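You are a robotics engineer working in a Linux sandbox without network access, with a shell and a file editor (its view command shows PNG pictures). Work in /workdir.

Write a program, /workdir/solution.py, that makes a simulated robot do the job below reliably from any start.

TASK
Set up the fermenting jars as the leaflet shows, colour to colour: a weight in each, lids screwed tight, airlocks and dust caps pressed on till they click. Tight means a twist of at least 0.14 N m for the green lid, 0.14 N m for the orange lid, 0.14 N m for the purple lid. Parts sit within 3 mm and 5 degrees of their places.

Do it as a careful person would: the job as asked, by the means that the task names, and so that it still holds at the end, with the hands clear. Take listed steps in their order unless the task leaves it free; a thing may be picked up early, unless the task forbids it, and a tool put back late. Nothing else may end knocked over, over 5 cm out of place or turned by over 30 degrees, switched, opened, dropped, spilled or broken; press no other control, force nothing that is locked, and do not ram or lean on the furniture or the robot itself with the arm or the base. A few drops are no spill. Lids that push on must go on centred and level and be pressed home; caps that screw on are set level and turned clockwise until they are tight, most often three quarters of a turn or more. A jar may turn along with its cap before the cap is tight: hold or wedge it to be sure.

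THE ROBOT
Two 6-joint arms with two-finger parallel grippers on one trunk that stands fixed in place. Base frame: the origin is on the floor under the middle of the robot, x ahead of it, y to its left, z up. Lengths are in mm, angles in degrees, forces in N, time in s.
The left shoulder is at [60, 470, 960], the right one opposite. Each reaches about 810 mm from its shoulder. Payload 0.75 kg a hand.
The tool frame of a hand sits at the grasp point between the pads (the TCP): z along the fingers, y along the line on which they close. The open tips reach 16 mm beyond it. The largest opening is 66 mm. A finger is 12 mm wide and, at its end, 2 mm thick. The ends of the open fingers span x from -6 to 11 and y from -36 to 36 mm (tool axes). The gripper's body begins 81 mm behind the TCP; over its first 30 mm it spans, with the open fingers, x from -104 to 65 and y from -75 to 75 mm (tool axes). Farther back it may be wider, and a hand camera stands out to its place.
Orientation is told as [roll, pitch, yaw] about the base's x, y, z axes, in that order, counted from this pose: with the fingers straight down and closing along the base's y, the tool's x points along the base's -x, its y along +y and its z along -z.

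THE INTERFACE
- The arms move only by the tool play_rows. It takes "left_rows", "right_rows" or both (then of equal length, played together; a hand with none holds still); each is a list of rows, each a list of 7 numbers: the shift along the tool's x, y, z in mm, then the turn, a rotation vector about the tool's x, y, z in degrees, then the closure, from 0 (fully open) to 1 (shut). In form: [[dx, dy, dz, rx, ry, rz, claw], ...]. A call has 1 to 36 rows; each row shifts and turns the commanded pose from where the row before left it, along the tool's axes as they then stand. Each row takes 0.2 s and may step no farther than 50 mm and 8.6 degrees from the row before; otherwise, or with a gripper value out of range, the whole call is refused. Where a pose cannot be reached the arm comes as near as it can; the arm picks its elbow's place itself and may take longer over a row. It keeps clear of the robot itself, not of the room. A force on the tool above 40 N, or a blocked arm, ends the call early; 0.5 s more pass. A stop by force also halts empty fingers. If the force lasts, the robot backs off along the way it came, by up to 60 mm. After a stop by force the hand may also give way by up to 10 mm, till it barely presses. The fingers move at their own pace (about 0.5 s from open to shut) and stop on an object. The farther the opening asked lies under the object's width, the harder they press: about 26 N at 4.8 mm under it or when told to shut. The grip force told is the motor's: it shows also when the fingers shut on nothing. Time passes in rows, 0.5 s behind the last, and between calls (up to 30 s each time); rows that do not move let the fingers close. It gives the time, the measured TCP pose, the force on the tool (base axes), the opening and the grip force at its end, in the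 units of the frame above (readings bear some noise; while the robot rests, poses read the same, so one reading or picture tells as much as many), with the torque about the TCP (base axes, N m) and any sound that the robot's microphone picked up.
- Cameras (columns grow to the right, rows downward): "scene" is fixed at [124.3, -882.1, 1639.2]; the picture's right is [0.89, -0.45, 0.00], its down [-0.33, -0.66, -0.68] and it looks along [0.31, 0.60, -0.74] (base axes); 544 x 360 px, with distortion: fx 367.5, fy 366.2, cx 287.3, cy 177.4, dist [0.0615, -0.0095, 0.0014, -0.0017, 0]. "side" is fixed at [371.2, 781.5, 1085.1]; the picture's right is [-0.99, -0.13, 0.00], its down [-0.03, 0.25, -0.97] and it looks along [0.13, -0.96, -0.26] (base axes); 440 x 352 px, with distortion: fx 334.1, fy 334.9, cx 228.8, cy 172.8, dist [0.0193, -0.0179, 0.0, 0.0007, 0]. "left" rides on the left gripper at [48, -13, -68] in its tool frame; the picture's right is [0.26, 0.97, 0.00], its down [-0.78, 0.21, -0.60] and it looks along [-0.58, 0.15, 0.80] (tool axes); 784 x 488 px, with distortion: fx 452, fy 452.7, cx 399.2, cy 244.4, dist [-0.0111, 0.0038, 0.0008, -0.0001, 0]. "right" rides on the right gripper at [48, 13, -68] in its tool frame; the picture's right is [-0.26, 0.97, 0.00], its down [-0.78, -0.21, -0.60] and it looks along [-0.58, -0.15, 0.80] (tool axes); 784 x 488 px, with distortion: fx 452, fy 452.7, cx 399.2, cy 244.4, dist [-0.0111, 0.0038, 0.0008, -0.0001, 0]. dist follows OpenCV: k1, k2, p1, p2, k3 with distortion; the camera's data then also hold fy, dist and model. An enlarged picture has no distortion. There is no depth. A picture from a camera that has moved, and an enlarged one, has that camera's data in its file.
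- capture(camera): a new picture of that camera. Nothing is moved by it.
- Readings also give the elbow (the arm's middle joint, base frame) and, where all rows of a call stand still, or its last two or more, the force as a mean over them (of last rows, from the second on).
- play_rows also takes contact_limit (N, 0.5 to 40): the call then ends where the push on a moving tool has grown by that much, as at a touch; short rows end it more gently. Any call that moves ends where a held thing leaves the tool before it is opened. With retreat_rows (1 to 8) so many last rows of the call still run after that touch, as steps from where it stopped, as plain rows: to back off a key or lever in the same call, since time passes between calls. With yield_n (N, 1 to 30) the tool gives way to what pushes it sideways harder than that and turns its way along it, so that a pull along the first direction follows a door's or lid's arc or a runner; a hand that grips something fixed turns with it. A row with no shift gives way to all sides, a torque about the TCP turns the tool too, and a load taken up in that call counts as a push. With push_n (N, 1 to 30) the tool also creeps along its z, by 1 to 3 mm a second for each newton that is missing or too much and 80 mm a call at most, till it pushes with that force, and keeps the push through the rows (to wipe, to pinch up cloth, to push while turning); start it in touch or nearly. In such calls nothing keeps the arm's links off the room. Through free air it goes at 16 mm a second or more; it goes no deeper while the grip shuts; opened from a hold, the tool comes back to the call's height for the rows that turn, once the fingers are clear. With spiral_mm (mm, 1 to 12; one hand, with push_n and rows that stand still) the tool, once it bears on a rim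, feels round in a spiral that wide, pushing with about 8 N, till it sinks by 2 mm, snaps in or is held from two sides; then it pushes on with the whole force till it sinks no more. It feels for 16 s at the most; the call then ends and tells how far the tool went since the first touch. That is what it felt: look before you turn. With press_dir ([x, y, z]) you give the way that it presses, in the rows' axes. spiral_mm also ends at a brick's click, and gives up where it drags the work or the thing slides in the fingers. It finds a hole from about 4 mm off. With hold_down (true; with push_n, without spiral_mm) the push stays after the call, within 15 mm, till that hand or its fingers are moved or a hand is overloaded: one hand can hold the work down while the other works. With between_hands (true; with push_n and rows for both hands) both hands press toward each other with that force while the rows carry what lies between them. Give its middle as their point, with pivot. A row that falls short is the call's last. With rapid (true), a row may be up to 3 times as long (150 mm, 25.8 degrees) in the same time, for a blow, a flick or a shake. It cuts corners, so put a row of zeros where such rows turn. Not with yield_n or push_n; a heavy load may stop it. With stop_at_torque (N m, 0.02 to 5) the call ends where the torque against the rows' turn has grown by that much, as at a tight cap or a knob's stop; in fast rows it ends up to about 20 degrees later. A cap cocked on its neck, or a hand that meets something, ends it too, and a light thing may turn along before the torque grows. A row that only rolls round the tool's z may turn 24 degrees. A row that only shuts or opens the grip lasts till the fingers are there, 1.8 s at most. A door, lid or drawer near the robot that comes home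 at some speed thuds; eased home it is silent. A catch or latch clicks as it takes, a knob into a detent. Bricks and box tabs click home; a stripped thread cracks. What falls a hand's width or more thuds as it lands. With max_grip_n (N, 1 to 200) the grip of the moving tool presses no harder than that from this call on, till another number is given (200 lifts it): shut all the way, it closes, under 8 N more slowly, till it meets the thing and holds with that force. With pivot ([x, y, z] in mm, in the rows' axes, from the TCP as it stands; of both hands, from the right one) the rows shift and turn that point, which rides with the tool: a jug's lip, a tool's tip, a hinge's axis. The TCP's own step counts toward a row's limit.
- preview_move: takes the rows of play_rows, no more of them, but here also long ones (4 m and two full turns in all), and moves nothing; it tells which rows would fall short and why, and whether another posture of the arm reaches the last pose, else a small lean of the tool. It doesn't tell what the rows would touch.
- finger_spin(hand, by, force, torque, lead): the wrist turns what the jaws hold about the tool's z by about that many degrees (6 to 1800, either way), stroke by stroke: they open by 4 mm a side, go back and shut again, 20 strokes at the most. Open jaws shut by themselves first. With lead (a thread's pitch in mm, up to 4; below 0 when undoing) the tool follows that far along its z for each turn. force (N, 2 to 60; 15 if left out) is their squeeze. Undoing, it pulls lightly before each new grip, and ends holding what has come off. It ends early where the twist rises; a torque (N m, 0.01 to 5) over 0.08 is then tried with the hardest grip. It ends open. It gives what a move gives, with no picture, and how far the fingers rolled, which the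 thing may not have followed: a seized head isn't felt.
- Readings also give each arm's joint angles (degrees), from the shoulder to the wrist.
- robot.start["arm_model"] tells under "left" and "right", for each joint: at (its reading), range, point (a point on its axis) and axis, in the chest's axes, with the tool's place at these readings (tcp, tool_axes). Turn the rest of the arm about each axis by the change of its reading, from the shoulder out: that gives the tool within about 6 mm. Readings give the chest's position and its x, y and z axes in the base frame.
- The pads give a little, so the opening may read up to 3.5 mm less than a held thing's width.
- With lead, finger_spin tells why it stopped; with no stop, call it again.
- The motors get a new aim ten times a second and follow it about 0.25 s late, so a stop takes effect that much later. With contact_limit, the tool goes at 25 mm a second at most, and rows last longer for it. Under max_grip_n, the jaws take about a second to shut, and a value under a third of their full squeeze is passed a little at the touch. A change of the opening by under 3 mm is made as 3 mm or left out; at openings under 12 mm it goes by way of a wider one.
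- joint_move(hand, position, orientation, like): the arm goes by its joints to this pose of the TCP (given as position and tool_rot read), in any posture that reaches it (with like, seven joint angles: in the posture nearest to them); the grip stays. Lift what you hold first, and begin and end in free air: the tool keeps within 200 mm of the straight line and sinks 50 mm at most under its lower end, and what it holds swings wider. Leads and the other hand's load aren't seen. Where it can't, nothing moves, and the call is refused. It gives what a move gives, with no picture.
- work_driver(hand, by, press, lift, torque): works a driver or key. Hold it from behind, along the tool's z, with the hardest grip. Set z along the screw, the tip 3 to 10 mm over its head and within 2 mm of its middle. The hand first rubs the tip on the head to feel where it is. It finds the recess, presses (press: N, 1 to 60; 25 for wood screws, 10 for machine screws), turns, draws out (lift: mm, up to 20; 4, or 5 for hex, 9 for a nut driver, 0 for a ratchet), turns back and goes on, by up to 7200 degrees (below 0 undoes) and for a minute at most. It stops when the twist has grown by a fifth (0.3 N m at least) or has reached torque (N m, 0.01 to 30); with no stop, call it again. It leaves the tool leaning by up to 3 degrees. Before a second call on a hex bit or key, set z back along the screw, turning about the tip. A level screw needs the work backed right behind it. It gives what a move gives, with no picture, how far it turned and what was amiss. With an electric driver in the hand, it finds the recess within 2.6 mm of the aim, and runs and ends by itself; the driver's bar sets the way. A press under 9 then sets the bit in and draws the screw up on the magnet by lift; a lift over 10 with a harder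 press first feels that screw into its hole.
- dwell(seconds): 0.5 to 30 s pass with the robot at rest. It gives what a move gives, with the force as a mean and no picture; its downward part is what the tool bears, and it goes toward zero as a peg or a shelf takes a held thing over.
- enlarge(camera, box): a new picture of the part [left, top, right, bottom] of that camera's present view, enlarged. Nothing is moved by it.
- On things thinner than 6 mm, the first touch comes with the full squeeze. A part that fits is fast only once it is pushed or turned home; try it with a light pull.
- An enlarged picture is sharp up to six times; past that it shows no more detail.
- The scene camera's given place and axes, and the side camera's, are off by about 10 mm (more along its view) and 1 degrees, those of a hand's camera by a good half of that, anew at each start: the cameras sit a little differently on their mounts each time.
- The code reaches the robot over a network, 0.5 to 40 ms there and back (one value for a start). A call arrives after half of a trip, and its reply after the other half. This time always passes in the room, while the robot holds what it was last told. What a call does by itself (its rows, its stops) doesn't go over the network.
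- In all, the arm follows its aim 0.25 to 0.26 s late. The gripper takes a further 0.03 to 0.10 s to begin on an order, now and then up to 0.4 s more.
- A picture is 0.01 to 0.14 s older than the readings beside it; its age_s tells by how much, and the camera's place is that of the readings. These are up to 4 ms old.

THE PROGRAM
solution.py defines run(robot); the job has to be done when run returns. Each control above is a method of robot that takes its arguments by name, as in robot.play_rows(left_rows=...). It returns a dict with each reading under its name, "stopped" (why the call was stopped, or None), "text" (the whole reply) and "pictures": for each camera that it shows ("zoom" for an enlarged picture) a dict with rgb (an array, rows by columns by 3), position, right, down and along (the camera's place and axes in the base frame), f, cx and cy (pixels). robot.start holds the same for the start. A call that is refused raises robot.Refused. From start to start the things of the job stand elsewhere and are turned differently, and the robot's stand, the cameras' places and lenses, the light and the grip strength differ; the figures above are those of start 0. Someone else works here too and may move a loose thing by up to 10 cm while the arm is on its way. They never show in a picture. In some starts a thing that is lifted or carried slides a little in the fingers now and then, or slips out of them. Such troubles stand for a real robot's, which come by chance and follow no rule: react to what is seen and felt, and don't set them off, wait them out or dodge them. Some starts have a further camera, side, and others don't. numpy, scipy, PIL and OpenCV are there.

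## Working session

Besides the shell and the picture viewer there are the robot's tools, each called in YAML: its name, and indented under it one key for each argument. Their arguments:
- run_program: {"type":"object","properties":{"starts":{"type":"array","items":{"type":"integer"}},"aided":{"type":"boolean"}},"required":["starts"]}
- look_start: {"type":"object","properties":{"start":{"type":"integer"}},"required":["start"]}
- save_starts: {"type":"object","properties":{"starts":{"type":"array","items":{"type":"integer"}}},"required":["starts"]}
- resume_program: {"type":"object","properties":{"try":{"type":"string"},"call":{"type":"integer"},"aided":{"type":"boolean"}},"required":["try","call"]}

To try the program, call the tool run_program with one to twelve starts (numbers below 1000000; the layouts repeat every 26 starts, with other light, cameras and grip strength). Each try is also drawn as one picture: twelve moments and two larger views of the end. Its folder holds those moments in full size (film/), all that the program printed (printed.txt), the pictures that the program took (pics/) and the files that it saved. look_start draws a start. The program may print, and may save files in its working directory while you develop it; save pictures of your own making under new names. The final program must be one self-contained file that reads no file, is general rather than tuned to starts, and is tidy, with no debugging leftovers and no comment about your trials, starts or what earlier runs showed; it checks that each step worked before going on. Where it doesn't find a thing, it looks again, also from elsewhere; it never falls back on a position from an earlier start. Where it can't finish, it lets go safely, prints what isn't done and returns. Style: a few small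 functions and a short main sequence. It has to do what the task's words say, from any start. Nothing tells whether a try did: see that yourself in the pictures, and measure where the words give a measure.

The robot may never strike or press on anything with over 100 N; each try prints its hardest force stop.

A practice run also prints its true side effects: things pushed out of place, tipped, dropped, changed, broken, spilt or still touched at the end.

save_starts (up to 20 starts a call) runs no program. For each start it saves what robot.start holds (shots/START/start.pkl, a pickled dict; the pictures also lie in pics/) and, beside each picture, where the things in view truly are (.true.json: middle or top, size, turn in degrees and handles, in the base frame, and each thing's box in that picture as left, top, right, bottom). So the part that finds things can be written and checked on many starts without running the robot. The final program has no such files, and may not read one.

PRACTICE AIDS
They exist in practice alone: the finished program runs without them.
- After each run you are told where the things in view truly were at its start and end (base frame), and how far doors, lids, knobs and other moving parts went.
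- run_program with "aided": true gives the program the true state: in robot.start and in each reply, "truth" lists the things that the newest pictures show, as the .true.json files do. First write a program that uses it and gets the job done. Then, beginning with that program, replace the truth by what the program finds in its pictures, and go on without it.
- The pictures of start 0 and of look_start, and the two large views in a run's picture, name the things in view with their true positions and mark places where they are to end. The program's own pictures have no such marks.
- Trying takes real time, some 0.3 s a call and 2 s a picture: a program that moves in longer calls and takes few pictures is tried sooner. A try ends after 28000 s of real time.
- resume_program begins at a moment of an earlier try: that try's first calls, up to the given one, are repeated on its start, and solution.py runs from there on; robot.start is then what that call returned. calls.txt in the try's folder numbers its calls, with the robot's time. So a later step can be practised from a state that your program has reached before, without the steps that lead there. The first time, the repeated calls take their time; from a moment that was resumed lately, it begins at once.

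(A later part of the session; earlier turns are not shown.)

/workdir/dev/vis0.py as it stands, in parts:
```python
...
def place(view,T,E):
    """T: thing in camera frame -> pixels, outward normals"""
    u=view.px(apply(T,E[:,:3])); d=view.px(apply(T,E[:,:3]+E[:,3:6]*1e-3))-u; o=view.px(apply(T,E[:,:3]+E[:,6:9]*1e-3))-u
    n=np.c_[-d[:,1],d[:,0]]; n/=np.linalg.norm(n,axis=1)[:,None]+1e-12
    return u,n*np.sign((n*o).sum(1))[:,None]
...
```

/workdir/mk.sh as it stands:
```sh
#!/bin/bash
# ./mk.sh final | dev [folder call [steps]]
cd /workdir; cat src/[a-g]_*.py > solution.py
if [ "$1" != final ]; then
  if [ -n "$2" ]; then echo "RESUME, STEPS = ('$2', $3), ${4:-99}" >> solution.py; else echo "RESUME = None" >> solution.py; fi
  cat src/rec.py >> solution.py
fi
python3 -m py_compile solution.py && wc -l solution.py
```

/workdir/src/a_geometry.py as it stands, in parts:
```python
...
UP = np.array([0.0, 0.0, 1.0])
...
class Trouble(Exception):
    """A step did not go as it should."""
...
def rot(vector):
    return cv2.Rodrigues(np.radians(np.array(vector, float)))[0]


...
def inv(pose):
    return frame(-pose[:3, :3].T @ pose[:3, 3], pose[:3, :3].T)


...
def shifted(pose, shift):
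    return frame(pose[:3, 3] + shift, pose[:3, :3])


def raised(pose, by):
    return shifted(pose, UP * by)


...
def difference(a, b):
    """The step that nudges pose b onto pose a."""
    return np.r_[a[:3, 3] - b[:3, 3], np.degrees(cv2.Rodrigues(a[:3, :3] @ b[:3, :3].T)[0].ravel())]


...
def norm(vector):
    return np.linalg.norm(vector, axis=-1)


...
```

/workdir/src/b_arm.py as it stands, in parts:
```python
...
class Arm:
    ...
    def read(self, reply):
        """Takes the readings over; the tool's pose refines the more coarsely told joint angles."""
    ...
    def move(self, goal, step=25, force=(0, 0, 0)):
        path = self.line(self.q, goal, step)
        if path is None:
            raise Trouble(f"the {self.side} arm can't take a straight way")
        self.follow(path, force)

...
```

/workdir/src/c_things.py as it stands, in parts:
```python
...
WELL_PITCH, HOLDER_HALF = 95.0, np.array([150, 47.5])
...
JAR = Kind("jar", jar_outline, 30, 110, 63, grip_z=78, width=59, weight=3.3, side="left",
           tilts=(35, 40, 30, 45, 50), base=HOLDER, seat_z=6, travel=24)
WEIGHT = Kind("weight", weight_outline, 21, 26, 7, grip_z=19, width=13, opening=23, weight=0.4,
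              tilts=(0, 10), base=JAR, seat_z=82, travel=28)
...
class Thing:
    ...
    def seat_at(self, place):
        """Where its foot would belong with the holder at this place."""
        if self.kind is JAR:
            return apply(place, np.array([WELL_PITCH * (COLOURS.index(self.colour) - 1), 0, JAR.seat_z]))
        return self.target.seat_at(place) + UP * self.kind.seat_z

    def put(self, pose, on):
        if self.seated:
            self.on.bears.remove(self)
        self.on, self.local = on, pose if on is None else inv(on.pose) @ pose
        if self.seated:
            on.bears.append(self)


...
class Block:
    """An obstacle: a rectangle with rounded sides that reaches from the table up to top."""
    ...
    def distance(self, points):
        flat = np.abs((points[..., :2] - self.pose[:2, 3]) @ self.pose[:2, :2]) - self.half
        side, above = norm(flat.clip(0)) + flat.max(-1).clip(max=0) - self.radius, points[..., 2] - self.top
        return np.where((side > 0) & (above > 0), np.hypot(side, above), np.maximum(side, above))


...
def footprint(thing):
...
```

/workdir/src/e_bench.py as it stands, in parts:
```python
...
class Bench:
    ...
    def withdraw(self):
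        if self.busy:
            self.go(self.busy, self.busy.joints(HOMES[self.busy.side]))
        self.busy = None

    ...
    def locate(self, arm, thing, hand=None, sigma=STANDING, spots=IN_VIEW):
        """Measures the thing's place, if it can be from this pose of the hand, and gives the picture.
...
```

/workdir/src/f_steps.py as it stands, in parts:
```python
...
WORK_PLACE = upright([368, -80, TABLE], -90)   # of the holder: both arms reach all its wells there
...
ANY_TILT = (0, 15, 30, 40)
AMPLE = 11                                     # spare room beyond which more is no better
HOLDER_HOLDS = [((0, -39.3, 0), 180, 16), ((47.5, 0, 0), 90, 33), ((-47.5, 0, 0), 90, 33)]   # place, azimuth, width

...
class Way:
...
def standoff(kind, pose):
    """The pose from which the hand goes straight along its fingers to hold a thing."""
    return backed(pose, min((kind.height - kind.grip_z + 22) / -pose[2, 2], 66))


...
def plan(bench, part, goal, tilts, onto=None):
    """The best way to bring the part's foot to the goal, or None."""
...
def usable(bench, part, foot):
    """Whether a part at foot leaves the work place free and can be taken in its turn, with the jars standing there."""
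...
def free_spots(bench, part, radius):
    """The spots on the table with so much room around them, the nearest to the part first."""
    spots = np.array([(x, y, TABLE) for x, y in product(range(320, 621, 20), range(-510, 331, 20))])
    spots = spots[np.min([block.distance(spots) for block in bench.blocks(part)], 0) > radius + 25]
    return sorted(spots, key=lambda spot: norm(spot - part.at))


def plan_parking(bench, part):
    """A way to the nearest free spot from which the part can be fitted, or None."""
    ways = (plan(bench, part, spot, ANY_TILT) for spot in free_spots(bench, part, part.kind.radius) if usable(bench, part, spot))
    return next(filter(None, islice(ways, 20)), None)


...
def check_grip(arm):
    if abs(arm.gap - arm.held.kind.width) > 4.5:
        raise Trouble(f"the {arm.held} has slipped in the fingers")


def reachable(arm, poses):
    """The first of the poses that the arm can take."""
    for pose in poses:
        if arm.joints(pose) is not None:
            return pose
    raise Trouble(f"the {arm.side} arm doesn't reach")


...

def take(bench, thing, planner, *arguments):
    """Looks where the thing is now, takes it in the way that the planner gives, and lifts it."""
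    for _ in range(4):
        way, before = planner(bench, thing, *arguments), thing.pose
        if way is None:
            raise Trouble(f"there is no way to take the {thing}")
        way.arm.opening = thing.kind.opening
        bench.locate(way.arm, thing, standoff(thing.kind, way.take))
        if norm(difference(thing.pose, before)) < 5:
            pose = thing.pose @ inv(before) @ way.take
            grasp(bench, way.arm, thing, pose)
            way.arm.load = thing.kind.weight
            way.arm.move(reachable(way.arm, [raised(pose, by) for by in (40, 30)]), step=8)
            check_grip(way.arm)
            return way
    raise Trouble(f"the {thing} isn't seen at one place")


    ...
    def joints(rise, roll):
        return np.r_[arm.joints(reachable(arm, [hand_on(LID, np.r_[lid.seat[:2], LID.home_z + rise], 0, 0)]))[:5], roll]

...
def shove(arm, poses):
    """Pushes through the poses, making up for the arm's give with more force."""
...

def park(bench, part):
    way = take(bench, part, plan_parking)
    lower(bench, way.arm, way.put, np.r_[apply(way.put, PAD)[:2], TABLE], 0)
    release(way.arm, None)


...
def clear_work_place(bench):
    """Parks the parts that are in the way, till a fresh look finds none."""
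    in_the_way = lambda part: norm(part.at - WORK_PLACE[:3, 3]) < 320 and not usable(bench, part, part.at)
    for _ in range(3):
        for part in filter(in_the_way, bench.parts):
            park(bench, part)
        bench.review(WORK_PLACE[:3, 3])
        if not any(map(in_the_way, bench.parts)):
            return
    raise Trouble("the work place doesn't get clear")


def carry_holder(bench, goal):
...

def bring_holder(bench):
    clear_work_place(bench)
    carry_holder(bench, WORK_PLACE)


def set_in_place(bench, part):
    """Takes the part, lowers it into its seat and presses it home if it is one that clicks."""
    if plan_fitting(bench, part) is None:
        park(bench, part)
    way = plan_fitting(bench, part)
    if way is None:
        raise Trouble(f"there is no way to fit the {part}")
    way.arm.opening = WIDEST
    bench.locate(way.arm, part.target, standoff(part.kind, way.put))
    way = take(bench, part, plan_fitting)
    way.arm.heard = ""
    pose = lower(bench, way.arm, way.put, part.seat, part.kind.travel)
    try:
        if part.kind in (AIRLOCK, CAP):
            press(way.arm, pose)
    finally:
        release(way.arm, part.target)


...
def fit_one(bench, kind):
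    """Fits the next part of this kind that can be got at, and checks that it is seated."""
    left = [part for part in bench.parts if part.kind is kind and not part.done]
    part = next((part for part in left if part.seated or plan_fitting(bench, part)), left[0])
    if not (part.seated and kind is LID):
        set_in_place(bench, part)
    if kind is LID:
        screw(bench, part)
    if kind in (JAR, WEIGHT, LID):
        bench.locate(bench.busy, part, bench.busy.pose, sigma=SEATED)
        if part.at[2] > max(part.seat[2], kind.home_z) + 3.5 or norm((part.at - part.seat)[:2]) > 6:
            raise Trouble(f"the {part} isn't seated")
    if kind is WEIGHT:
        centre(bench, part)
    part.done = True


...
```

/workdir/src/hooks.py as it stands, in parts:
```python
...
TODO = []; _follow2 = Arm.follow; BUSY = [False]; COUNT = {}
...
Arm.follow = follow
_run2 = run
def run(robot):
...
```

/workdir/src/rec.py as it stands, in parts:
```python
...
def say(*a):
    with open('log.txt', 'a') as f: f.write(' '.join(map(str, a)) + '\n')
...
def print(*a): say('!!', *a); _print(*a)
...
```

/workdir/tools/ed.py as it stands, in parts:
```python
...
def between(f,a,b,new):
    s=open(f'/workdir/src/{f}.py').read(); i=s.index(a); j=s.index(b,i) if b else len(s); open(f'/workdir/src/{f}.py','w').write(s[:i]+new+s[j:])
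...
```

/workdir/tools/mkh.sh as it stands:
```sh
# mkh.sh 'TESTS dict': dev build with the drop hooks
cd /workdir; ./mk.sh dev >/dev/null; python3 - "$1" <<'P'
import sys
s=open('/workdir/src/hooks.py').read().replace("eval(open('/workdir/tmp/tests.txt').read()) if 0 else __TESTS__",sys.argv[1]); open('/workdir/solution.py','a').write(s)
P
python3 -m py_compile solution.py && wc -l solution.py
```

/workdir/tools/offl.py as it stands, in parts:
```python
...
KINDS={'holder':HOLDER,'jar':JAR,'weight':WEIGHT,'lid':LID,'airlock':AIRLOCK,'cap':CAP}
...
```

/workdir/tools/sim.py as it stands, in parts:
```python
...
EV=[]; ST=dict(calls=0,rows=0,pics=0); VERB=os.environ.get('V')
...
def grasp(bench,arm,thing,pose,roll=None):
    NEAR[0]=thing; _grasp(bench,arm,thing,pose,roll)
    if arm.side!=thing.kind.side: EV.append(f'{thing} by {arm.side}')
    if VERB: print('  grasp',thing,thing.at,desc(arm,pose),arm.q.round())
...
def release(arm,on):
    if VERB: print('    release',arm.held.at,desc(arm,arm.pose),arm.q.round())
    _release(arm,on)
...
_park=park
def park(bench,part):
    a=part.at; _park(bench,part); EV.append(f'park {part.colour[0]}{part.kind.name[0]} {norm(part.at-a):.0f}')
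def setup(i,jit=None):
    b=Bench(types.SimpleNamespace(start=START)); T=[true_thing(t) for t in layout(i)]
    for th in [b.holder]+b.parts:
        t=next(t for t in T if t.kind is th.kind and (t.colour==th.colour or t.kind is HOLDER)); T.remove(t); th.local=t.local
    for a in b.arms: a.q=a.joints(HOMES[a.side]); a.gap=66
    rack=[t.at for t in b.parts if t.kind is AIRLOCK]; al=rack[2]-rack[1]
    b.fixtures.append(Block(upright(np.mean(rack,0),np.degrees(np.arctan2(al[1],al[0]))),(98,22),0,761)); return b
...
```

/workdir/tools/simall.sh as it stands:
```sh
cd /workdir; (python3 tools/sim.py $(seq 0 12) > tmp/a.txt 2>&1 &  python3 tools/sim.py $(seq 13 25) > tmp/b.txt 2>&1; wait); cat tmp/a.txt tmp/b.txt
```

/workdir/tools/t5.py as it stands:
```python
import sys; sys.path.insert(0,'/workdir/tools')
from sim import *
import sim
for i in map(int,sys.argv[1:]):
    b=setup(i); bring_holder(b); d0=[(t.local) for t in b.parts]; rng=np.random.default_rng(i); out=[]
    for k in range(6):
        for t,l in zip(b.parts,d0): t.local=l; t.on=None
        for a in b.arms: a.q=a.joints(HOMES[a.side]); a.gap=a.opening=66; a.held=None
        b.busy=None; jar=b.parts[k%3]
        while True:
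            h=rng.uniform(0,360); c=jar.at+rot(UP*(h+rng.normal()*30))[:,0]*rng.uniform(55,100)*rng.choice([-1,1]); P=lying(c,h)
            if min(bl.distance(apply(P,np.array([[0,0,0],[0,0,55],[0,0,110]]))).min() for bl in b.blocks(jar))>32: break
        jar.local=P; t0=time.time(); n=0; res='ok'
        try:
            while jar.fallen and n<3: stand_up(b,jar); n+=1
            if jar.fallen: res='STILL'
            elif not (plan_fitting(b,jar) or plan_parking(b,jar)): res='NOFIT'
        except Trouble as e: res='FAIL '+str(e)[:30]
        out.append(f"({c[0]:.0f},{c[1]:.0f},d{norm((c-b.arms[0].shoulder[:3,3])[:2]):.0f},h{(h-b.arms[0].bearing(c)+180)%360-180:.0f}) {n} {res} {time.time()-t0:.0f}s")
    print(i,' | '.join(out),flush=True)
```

```bash
cd /workdir && cp -r src bak/src_026 && cat > tmp/e.py <<'E'
import sys; sys.path.insert(0,'tools'); from ed import *
sub(F,'''        if norm(difference(thing.pose, before)) < 5:
            pose = thing.pose @ inv(before) @ way.take
            grasp(bench, way.arm, thing, pose)
            way.arm.load = thing.kind.weight
            way.arm.move(reachable(way.arm, [raised(pose, by) for by in (40, 30)]), step=8)
            check_grip(way.arm)
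            return way
    raise Trouble(f"the {thing} isn't seen at one place")
''','''        way.take = thing.pose @ inv(before) @ way.take
        if norm(difference(thing.pose, before)) < 5 and way.arm.joints(way.take) is not None:
            grasp(bench, way.arm, thing, way.take)
            return way
    raise Trouble(f"the {thing} isn't seen at one place")


def take(bench, thing, planner, *arguments):
    way = get_hold(bench, thing, planner, *arguments)
    way.arm.load = thing.kind.weight
    way.arm.move(reachable(way.arm, [raised(way.take, by) for by in (40, 30)]), step=8)
    check_grip(way.arm)
    return way
''')
sub(F,'''def take(bench, thing, planner, *arguments):
    """Looks where the thing is now, takes it in the way that the planner gives, and lifts it."""''','''def get_hold(bench, thing, planner, *arguments):
    """Looks where the thing is now and grasps it in the way that the planner gives."""''')
sub(F,'''def bring_holder(bench):
    clear_work_place(bench)
    carry_holder(bench, WORK_PLACE)
''','''def drag_holder(bench, goal):
    """Draws the holder over the table with the jars in it, by its middle jar if that is there."""
    holder, jar = bench.holder, bench.parts[1]
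    if jar.seated:
        way = get_hold(bench, jar, plan, jar.seat_at(goal), JAR.tilts, holder)
    else:
        way = get_hold(bench, holder, plan_carrying, goal)
    shift = (goal - holder.pose)[:3, 3] * (1, 1, 0)
    shove(way.arm, [shifted(way.take, shift * part) for part in np.linspace(0, 1, int(norm(shift) / 12) + 2)[1:]])
    if way.arm.held is jar:
        holder.put(shifted(holder.pose, shift), None)
    release(way.arm, way.arm.held.target)
    bench.locate(way.arm, holder)


def bring_holder(bench):
    clear_work_place(bench)
    (drag_holder if bench.holder.bears else carry_holder)(bench, WORK_PLACE)


def astray(holder):
    return norm(holder.at - WORK_PLACE[:3, 3]) > 16
''')
sub(F,'''    in_the_way = lambda part: norm(part.at - WORK_PLACE[:3, 3]) < 320 and not usable(bench, part, part.at)
    for _ in range(3):''','''    def in_the_way(part):
        return not part.seated and norm(part.at - WORK_PLACE[:3, 3]) < 320 and not usable(bench, part, part.at)

    for _ in range(3):''')
sub(F,'''    bench.locate(way.arm, part.target, standoff(part.kind, way.put))
''','''    bench.locate(way.arm, part.target, standoff(part.kind, way.put))
    if astray(bench.holder) and part.kind in (JAR, WEIGHT):
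        raise Trouble("the holder has been moved")
''')
sub(F,'''    left = [part for part in bench.parts if part.kind is kind and not part.done]
''','''    if astray(bench.holder) and kind in (JAR, WEIGHT):
        bring_holder(bench)
    left = [part for part in bench.parts if part.kind is kind and not part.done]
''')
E
python3 tmp/e.py && cat > tools/t8.py <<'E'
# the holder is moved at the work place, with 0..3 jars in it
import sys; sys.path.insert(0,'/workdir/tools')
from sim import *
import sim,copy
for i in map(int,sys.argv[1:]):
  b=setup(i); bring_holder(b); rng=np.random.default_rng(i)
  for load in range(4):
    if load: fit_one(b,JAR)
    out=[]
    for k in range(4):
        c=copy.deepcopy(b,{id(K):K for K in KINDS.values()})
        for _ in range(100):
            a,r=rng.uniform(0,360),rng.uniform(30,100); P=shifted(WORK_PLACE,rot(UP*a)[0]*r); bl=Block(P,HOLDER_HALF,0,770)
            if all(bl.distance(p.at)>p.kind.radius+5 for p in c.parts if not p.seated): break
        c.holder.local=P; EV.clear(); t0=time.time()
        try: bring_holder(c); res='ok' if not astray(c.holder) else 'ASTRAY'
        except Trouble as e: res='FAIL '+str(e)[:40]
        out.append(f"{(P-WORK_PLACE)[:2,3].round()} {res} {EV or ''} {time.time()-t0:.0f}s")
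    print(i,load,' | '.join(out),flush=True)
E
(timeout 560 python3 tools/t8.py 0 2 4 6 > tmp/a.txt 2>&1 & timeout 560 python3 tools/t8.py 1 3 5 7 > tmp/b.txt 2>&1; wait); cat tmp/a.txt tmp/b.txt | sed -E 's/ +/ /g; s/\. / /g' | cut -c1-260
```

```text
0 0 [-51 8.] ok 2s | [-92 -8.] FAIL there is no way to take the holder 1s | [-72 -58.] ok 2s | [-82 -26.] FAIL there is no way to take the holder 1s
0 1 [-36 -25.] ok 1s | [-25 -28.] ok 1s | [-90 -35.] FAIL there is no way to take the holder 1s | [-60 -0.] ok 1s
0 2 [-70 -42.] ok 1s | [-46 -6.] ok 1s | [-89 -33.] ok 1s | [-78 -52.] ok 1s
0 3 [-76 -45.] ok 1s | [-98 -7.] ok 1s | [-74 -57.] ok 1s | [-36 5.] ok 1s
2 0 [ -4 -51.] ok 2s | [-37 15.] ok 2s | [-70 -32.] ok 2s | [-66 -35.] ok 1s
2 1 [-33 -27.] ok 1s | [-37 -54.] ok 1s | [-77 -14.] ok 1s | [-71 7.] ok 1s
2 2 [-45 6.] ok 1s | [-74 -65.] ok 1s | [-37 -24.] ok 1s | [-73 -5.] ok 1s
2 3 [-96 2.] ok 2s | [-14 -30.] ok ['orange jar by right'] 2s | [-43 -36.] ok ['orange jar by right'] 2s | [-30 4.] ok 2s
4 0 [-44 35.] ok 1s | [-77 -36.] ok 1s | [-20 34.] ok 2s | [-65 -1.] ok 2s
4 1 [-97 0.] FAIL there is no way to take the holder 1s | [-27 -37.] ok 1s | [-74 10.] ok 1s | [-77 -4.] ok 1s
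4 2 [-45 -7.] ok 1s | [-30 79.] FAIL there is no way to take the orange jar 1s | [-27 -32.] ok 1s | [-2 33.] ok 1s
4 3 [-39 -38.] ok ['orange jar by right'] 2s | [-97 -0.] ok 1s | [-31 -81.] FAIL there is no way to take the orange jar 2s | [-78 13.] ok 2s
6 0 [-52 13.] ok 2s | [-65 -19.] ok 2s | [-66 -10.] ok 2s | [-38 -9.] ok 2s
6 1 [-73 10.] ok 1s | [-38 1.] ok 1s | [-53 -18.] ok 1s | [-34 -22.] ok 1s
6 2 [-46 14.] ok 1s | [-76 9.] ok 1s | [-35 -23.] ok 1s | [-61 -15.] ok 1s
6 3 [-69 -1.] ok 1s | [-40 -6.] ok ['orange jar by right'] 2s | [-27 -23.] ok ['orange jar by right'] 2s | [-27 -17.] ok ['orange jar by right'] 2s
1 0 [-96 7.] FAIL there is no way to take the holder 1s | [-23 -55.] ok 2s | [-30 10.] ok 1s | [-41 -75.] ok 2s
1 1 [-20 -58.] ok 1s | [-98 -9.] FAIL there is no way to take the holder 1s | [-48 13.] ok 1s | [-38 4.] ok 1s
1 2 [-33 -9.] ok 1s | [-40 27.] ok 1s | [-83 6.] ok 1s | [-27 17.] ok 1s
1 3 [17 30.] ok 1s | [-37 -37.] ok ['orange jar by right'] 3s | [-24 -18.] ok ['orange jar by right'] 2s | [-59 -55.] ok ['orange jar by right'] 2s
3 0 [-41 -5.] ok 1s | [-4 38.] ok 1s | [-51 -42.] ok 2s | [-64 -30.] ok 2s
3 1 [-16 -74.] ok 1s | [-17 48.] FAIL there is no way to take the holder 1s | [-16 -50.] ok 1s | [-83 -15.] FAIL there is no way to take the holder 1s
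3 2 [-26 -26.] ok 1s | [-51 81.] FAIL there is no way to take the orange jar 2s | [-24 -78.] ok 1s | [-8 45.] ok 1s
3 3 [-36 80.] FAIL there is no way to take the orange jar 2s | [-75 -36.] ok 2s | [-40 -5.] ok ['orange jar by right'] 2s | [-16 48.] ok 1s
5 0 [-50 5.] ok 1s | [-28 -18.] ok 2s | [-90 -39.] FAIL there is no way to take the holder 1s | [-50 -40.] ok 2s
5 1 [-46 17.] ok 1s | [-61 1.] ok 1s | [-81 -27.] FAIL there is no way to take the holder 1s | [ 5 -52.] ok 1s
5 2 [-46 2.] ok 1s | [-65 -71.] ok 1s | [-77 -56.] ok 1s | [-44 16.] ok 1s
5 3 [-66 -55.] ok ['orange jar by right'] 2s | [-58 -55.] ok ['orange jar by right'] 2s | [-56 -40.] ok ['orange jar by right'] 2s | [-96 -12.] ok 2s
7 0 [-66 66.] ok 2s | [-28 -87.] ok 2s | [-16 -47.] ok 2s | [ -2 -61.] ok 2s
7 1 [-69 2.] ok 1s | [-71 69.] FAIL there is no way to take the holder 1s | [-25 21.] ok 1s | [-92 -20.] FAIL there is no way to take the holder 1s
7 2 [-45 48.] ok 1s | [-47 -1.] ok 1s | [-16 41.] ok 1s | [-21 -22.] ok 1s
7 3 [-89 5.] ok 1s | [-52 63.] ok 2s | [-91 4.] ok 2s | [-46 -55.] ok ['orange jar by right'] 2s
```

```bash
cd /workdir && cat > tmp/e.py <<'E'
import sys; sys.path.insert(0,'tools'); from ed import *
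sub(F,'''HOLDER_HOLDS = [((0, -39.3, 0), 180, 16), ((47.5, 0, 0), 90, 33), ((-47.5, 0, 0), 90, 33)]   # place, azimuth, width''',
'''HOLDER_HOLDS = [((0, -39.3, 0), 180, 16), ((47.5, 0, 0), 90, 33), ((-47.5, 0, 0), 90, 33),   # place, azimuth, width
                ((0, 39.3, 0), 180, 16), ((0, -39.3, 0), 0, 16)]''')
sub(F,'''def plan_parking(bench, part):
    """A way to the nearest free spot from which the part can be fitted, or None."""
    ways = (plan(bench, part, spot, ANY_TILT) for spot in free_spots(bench, part, part.kind.radius) if usable(bench, part, spot))
''','''def plan_parking(bench, part, away_from=()):
    """A way to the nearest free spot from which the part can be fitted, or None."""
    spots = [spot for spot in free_spots(bench, part, part.kind.radius) if not any(crowds(spot, thing) for thing in away_from)]
    ways = (plan(bench, part, spot, ANY_TILT) for spot in spots if usable(bench, part, spot))
''')
sub(F,'''def plan_parking(''','''def crowds(spot, thing):
    """Whether a part at this spot may be in the way of a hand that takes the thing."""
    return footprint(thing).distance(spot) < 130


def plan_parking(''')
sub(F,'''        way, before = planner(bench, thing, *arguments), thing.pose
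        if way is None:
            raise Trouble(f"there is no way to take the {thing}")
''','''        way = planner(bench, thing, *arguments) or make_room(bench, thing, planner, *arguments)
        before = thing.pose
''')
sub(F,'''def get_hold(''','''def make_room(bench, thing, planner, *arguments):
    """Parks the thing's neighbours, the nearest first, till the planner finds a way to take it; gives that way."""
    loose = [part for part in bench.parts if part.on is None and part is not thing and crowds(part.at, thing)]
    for part in sorted(loose, key=lambda part: footprint(thing).distance(part.at) - part.kind.height / 2):
        if plan_parking(bench, part, [thing]):
            park(bench, part, [thing])
            way = planner(bench, thing, *arguments)
            if way:
                return way
    raise Trouble(f"there is no way to take the {thing}")


def get_hold(''')
sub(F,'''def park(bench, part):
    way = take(bench, part, plan_parking)''','''def park(bench, part, away_from=()):
    way = take(bench, part, plan_parking, away_from)''')
E
python3 tmp/e.py && sed -i 's/def park(bench,part):/def park(bench,part,*k):/; s/_park(bench,part); EV/_park(bench,part,*k); EV/' tools/sim.py && sed -i 's/except Trouble as e: res=.FAIL .+str(e)\[:30\]/except Trouble as e: res="FAIL "+str(e)[:30]/; s/jar.local=P; t0/EV.clear(); jar.local=P; t0/; s/{n} {res} /{n} {res} {len(EV)}p /' tools/t5.py
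(timeout 560 python3 tools/t8.py 0 4 > tmp/a.txt 2>&1 & timeout 560 python3 tools/t8.py 1 3 7 > tmp/b.txt 2>&1; wait); cat tmp/a.txt tmp/b.txt | sed -E 's/ +/ /g; s/\. / /g' | cut -c1-260
```

```text
0 0 [-51 8.] ok 2s | [-92 -8.] ok 2s | [-72 -58.] ok 2s | [-82 -26.] ok 2s
0 1 [-36 -25.] ok 1s | [-25 -28.] ok 1s | [-90 -35.] FAIL there is no way to take the holder ['park pl 62', 'park od 60', 'park pd 28'] 3s | [-60 -0.] ok 2s
0 2 [-70 -42.] ok 1s | [-46 -6.] ok 1s | [-89 -33.] ok 1s | [-78 -52.] ok 1s
0 3 [-76 -45.] ok 2s | [-98 -7.] ok 1s | [-74 -57.] ok 2s | [-36 5.] ok 2s
4 0 [-44 35.] ok 2s | [-77 -36.] ok 2s | [-20 34.] ok 2s | [-65 -1.] ok 2s
4 1 [-97 0.] FAIL there is no way to take the holder ['park pl 20', 'park od 20', 'park gd 17'] 2s | [-27 -37.] ok 1s | [-74 10.] ok 1s | [-77 -4.] ok 1s
4 2 [-45 -7.] ok 1s | [-30 79.] FAIL there is no way to take the orange jar ['park ww 38', 'park od 40'] 4s | [-27 -32.] ok 1s | [-2 33.] ok 1s
4 3 [-39 -38.] ok ['orange jar by right'] 2s | [-97 -0.] ok 1s | [-31 -81.] FAIL there is no way to take the orange jar ['park ww 27', 'park pl 20'] 5s | [-78 13.] ok 2s
1 0 [-96 7.] ok 2s | [-23 -55.] ok 2s | [-30 10.] ok 2s | [-41 -75.] ok 2s
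1 1 [-20 -58.] ok 1s | [-98 -9.] FAIL there is no way to take the holder ['park pd 60', 'park pl 20'] 3s | [-48 13.] ok 1s | [-38 4.] ok 1s
1 2 [-33 -9.] ok 1s | [-40 27.] ok 1s | [-83 6.] ok 1s | [-27 17.] ok 1s
1 3 [17 30.] ok 2s | [-37 -37.] ok ['orange jar by right'] 2s | [-24 -18.] ok ['orange jar by right'] 2s | [-59 -55.] ok ['orange jar by right'] 2s
3 0 [-41 -5.] ok 1s | [-4 38.] ok 1s | [-51 -42.] ok 1s | [-64 -30.] ok 2s
3 1 [-16 -74.] ok 1s | [-17 48.] ok 1s | [-16 -50.] ok 1s | [-83 -15.] FAIL there is no way to take the holder ['park pl 18', 'park ww 20', 'park ww 20', 'park gd 6'] 3s
3 2 [-26 -26.] ok 1s | [-51 81.] FAIL there is no way to take the orange jar ['park ww 12'] 4s | [-24 -78.] ok 1s | [-8 45.] ok 1s
3 3 [-36 80.] FAIL there is no way to take the orange jar ['park ww 32', 'park od 20'] 5s | [-75 -36.] ok 2s | [-40 -5.] ok ['orange jar by right'] 2s | [-16 48.] ok 2s
7 0 [-66 66.] ok 2s | [-28 -87.] ok 2s | [-16 -47.] ok 2s | [ -2 -61.] ok 2s
7 1 [-69 2.] ok 2s | [-71 69.] FAIL there is no way to take the holder ['park gd 47', 'park pd 48', 'park ww 20', 'park ww 20'] 4s | [-25 21.] ok 1s | [-92 -20.] FAIL there is no way to take the holder ['park ww 15', 'park pd 8'] 3s
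7 2 [-45 48.] ok 1s | [-47 -1.] ok 1s | [-16 41.] ok 1s | [-21 -22.] ok 1s
7 3 [-89 5.] ok 2s | [-52 63.] ok 1s | [-91 4.] ok 2s | [-46 -55.] ok ['orange jar by right'] 2s
```

```bash
cd /workdir && (timeout 560 python3 tools/t5.py 0 2 4 6 19 > tmp/a.txt 2>&1 & timeout 560 python3 tools/t5.py 1 3 5 7 9 > tmp/b.txt 2>&1; wait); cat tmp/a.txt tmp/b.txt | sed -E 's/ +/ /g; s/\. / /g; s/there is no way to take the/noway/g' | cut -c1-330
```

```text
0 (574,130,d616,h-97) 1 ok 0p 2s | (650,62,d718,h-79) 0 FAIL noway or 1p 2s | (564,298,d532,h148) 1 ok 0p 2s | (573,151,d604,h-114) 1 ok 0p 2s | (630,181,d639,h109) 1 ok 1p 4s | (624,210,d621,h46) 2 ok 0p 4s
2 (527,-15,d673,h140) 1 ok 0p 2s | (669,235,d653,h-123) 2 ok 0p 4s | (607,270,d582,h74) 1 ok 0p 2s | (540,-9,d678,h-70) 1 ok 1p 2s | (642,89,d696,h-28) 2 ok 1p 5s | (586,255,d568,h-150) 1 ok 0p 2s
4 (570,37,d669,h118) 1 ok 0p 1s | (607,16,d711,h119) 2 ok 2p 7s | (665,245,d645,h158) 0 FAIL the left arm finds no free way 0p 2s | (506,194,d524,h153) 1 ok 0p 3s | (649,4,d751,h143) 0 FAIL noway or 1p 1s | (685,188,d686,h-43) 2 ok 0p 3s
6 (641,37,d725,h-130) 1 ok 0p 1s | (488,206,d503,h27) 2 ok 0p 5s | (638,269,d612,h138) 1 ok 0p 2s | (595,69,d668,h87) 2 ok 0p 2s | (526,144,d569,h-131) 1 ok 0p 1s | (603,279,d575,h150) 1 ok 0p 2s
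19 (510,31,d628,h156) 1 ok 0p 2s | (692,89,d738,h-72) 0 FAIL noway or 1p 1s | (577,273,d553,h-107) 1 ok 0p 2s | (587,49,d675,h171) 1 ok 0p 2s | (627,233,d615,h-39) 2 ok 1p 6s | (499,192,d519,h55) 1 ok 0p 2s
1 (486,239,d485,h141) 1 ok 0p 3s | (652,133,d681,h103) 2 ok 1p 4s | (489,276,d471,h39) 1 ok 0p 2s | (518,75,d605,h-48) 2 ok 0p 4s | (673,152,d691,h-87) 3 ok 1p 7s | (479,258,d470,h29) 1 ok 0p 2s
3 (631,41,d715,h68) 2 ok 0p 6s | (700,241,d680,h-75) 2 ok 0p 5s | (555,264,d537,h-100) 1 ok 0p 2s | (661,103,d704,h-12) 0 FAIL the left arm finds no free way 2p 4s | (645,233,d631,h127) 1 ok 0p 3s | (593,247,d578,h-133) 1 ok 0p 2s
5 (532,31,d645,h-27) 1 ok 1p 2s | (680,123,d710,h127) 1 ok 2p 5s | (612,160,d633,h-17) 2 ok 1p 6s | (623,96,d675,h-145) 1 ok 0p 1s | (667,112,d705,h148) 1 ok 2p 3s | (532,315,d497,h-90) 1 ok 0p 2s
7 (552,24,d664,h150) 1 ok 0p 1s | (653,216,d645,h-110) 1 ok 1p 2s | (505,276,d486,h28) 1 ok 0p 2s | (633,32,d721,h-139) 1 ok 0p 1s | (660,133,d688,h169) 1 ok 1p 3s | (546,331,d506,h-50) 1 ok 0p 2s
9 (538,129,d588,h-67) 1 ok 0p 2s | (671,112,d708,h112) 2 ok 1p 3s | (570,315,d533,h63) 2 ok 0p 3s | (487,253,d480,h-130) 1 ok 0p 2s | (623,165,d641,h-132) 1 ok 1p 3s | (575,303,d542,h65) 2 ok 0p 4s
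```

```bash
cd /workdir && cat > tmp/e.py <<'E'
import sys; sys.path.insert(0,'tools'); from ed import *
sub(F,'''((0, 39.3, 0), 180, 16), ((0, -39.3, 0), 0, 16)]''','''((0, 39.3, 0), 180, 16), ((0, -39.3, 0), 0, 16), ((0, 39.3, 0), 0, 16)]''')
between(F,'def crowds(','def plan_parking(','')
sub(F,'''    spots = [spot for spot in free_spots(bench, part, part.kind.radius) if not any(crowds(spot, thing) for thing in away_from)]
''','''    spots = (spot for spot in free_spots(bench, part, part.kind.radius) if all(block.distance(spot) > 140 for block in away_from))
''')
between(F,'''    loose = [part for part in bench.parts if part.on is None and part is not thing and''','''            way = planner(bench, thing, *arguments)
            if way:''','''    place = footprint(thing)
    for part in sorted(bench.parts, key=lambda part: place.distance(part.at) - part.kind.height / 2):
        if part.on is None and part is not thing and place.distance(part.at) < 110 and plan_parking(bench, part, [place]):
            park(bench, part, [place])
''')
sub(F,'plan, jar.seat_at(goal), JAR.tilts, holder)','plan, jar.at, JAR.tilts, holder)')
sub(F,'way = get_hold(bench, holder, plan_carrying, goal)','way = get_hold(bench, holder, plan_carrying, holder.pose)')
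E
python3 tmp/e.py
(timeout 560 python3 tools/t8.py 0 4 8 > tmp/a.txt 2>&1 & timeout 560 python3 tools/t8.py 1 3 7 > tmp/b.txt 2>&1; wait); cat tmp/a.txt tmp/b.txt | sed -E 's/ +/ /g; s/\. / /g' | tr '|' '\n' | grep -v ' ok' | cut -c1-160; cat tmp/a.txt tmp/b.txt | tr '|' '\n' | grep -c ' ok'; bash tools/simall.sh | cut -c1-150 | grep -v '^[0-9]* ok'
```

```text
 [-90 -35.] FAIL the right arm can't take a straight way 1s 
4 1 [-97 0.] FAIL the right arm can't take a straight way 2s 
 [-97 -14.] FAIL the right arm can't take a straight way 2s
 [-98 -9.] FAIL the right arm can't take a straight way 1s 
 [-83 -15.] FAIL the right arm can't take a straight way 2s
 [-92 -20.] FAIL the right arm can't take a straight way 2s
90
```

```bash
cd /workdir && cat > tmp/e.py <<'E'
import sys; sys.path.insert(0,'tools'); from ed import *
between(F,'''    shift = (goal - holder.pose)[:3, 3] * (1, 1, 0)''','def bring_holder','''    arm, shift = way.arm, (goal - holder.pose)[:3, 3] * (1, 1, 0)
    try:
        shove(arm, [shifted(way.take, shift * part) for part in np.linspace(0, 1, int(norm(shift) / 12) + 2)[1:]])
    finally:
        if arm.held is jar:
            holder.put(shifted(holder.pose, (arm.pose - way.take)[:3, 3] * (1, 1, 0)), None)
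        release(arm, arm.held.target)
    bench.locate(arm, holder)


''')
E
python3 tmp/e.py; cat > tmp/patch.py <<'E'
s=open('/workdir/src/hooks.py').read()
s=s.replace("_run2 = run","""_fit_one2 = fit_one
def fit_one(bench, kind):
    if TODO and TODO[0][0] == 'shift' and sum(p.done for p in bench.parts) == TODO[0][1]:
        _, _, dx, dy = TODO.pop(0); say('** SHIFT', dx, dy)
        (drag_holder if bench.holder.bears else carry_holder)(bench, shifted(WORK_PLACE, np.array([dx, dy, 0.])))
        bench.withdraw(); bench.holder.put(WORK_PLACE, None)
    return _fit_one2(bench, kind)
_run2 = run""")
open('/workdir/src/hooks.py','w').write(s)
E
python3 tmp/patch.py; python3 - <<'E'
import sys; sys.path.insert(0,'/workdir/tools')
for s in range(130,146): print(s,s%26,end='; ')
E
```

```text
130 0; 131 1; 132 2; 133 3; 134 4; 135 5; 136 6; 137 7; 138 8; 139 9; 140 10; 141 11; 142 12; 143 13; 144 14; 145 15; 
```

```bash
cd /workdir
bash tools/mkh.sh "{0:[('shift',0,-55,0)],1:[('shift',1,-50,-40)],2:[('shift',2,-60,-30)],3:[('shift',3,-40,-40)],4:[('shift',4,-60,10)],19:[('jar','purple','way',0.4)],5:[('jar','orange','way',0.3)],7:[('jar','green','way',0.5)],9:[('jar','purple','way',0.2)],11:[('jar','orange','way',0.6)],12:[('jar','green','way',0.85)],13:[('jar','purple','way',0.7)]}"
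```

```text
1723 solution.py
```

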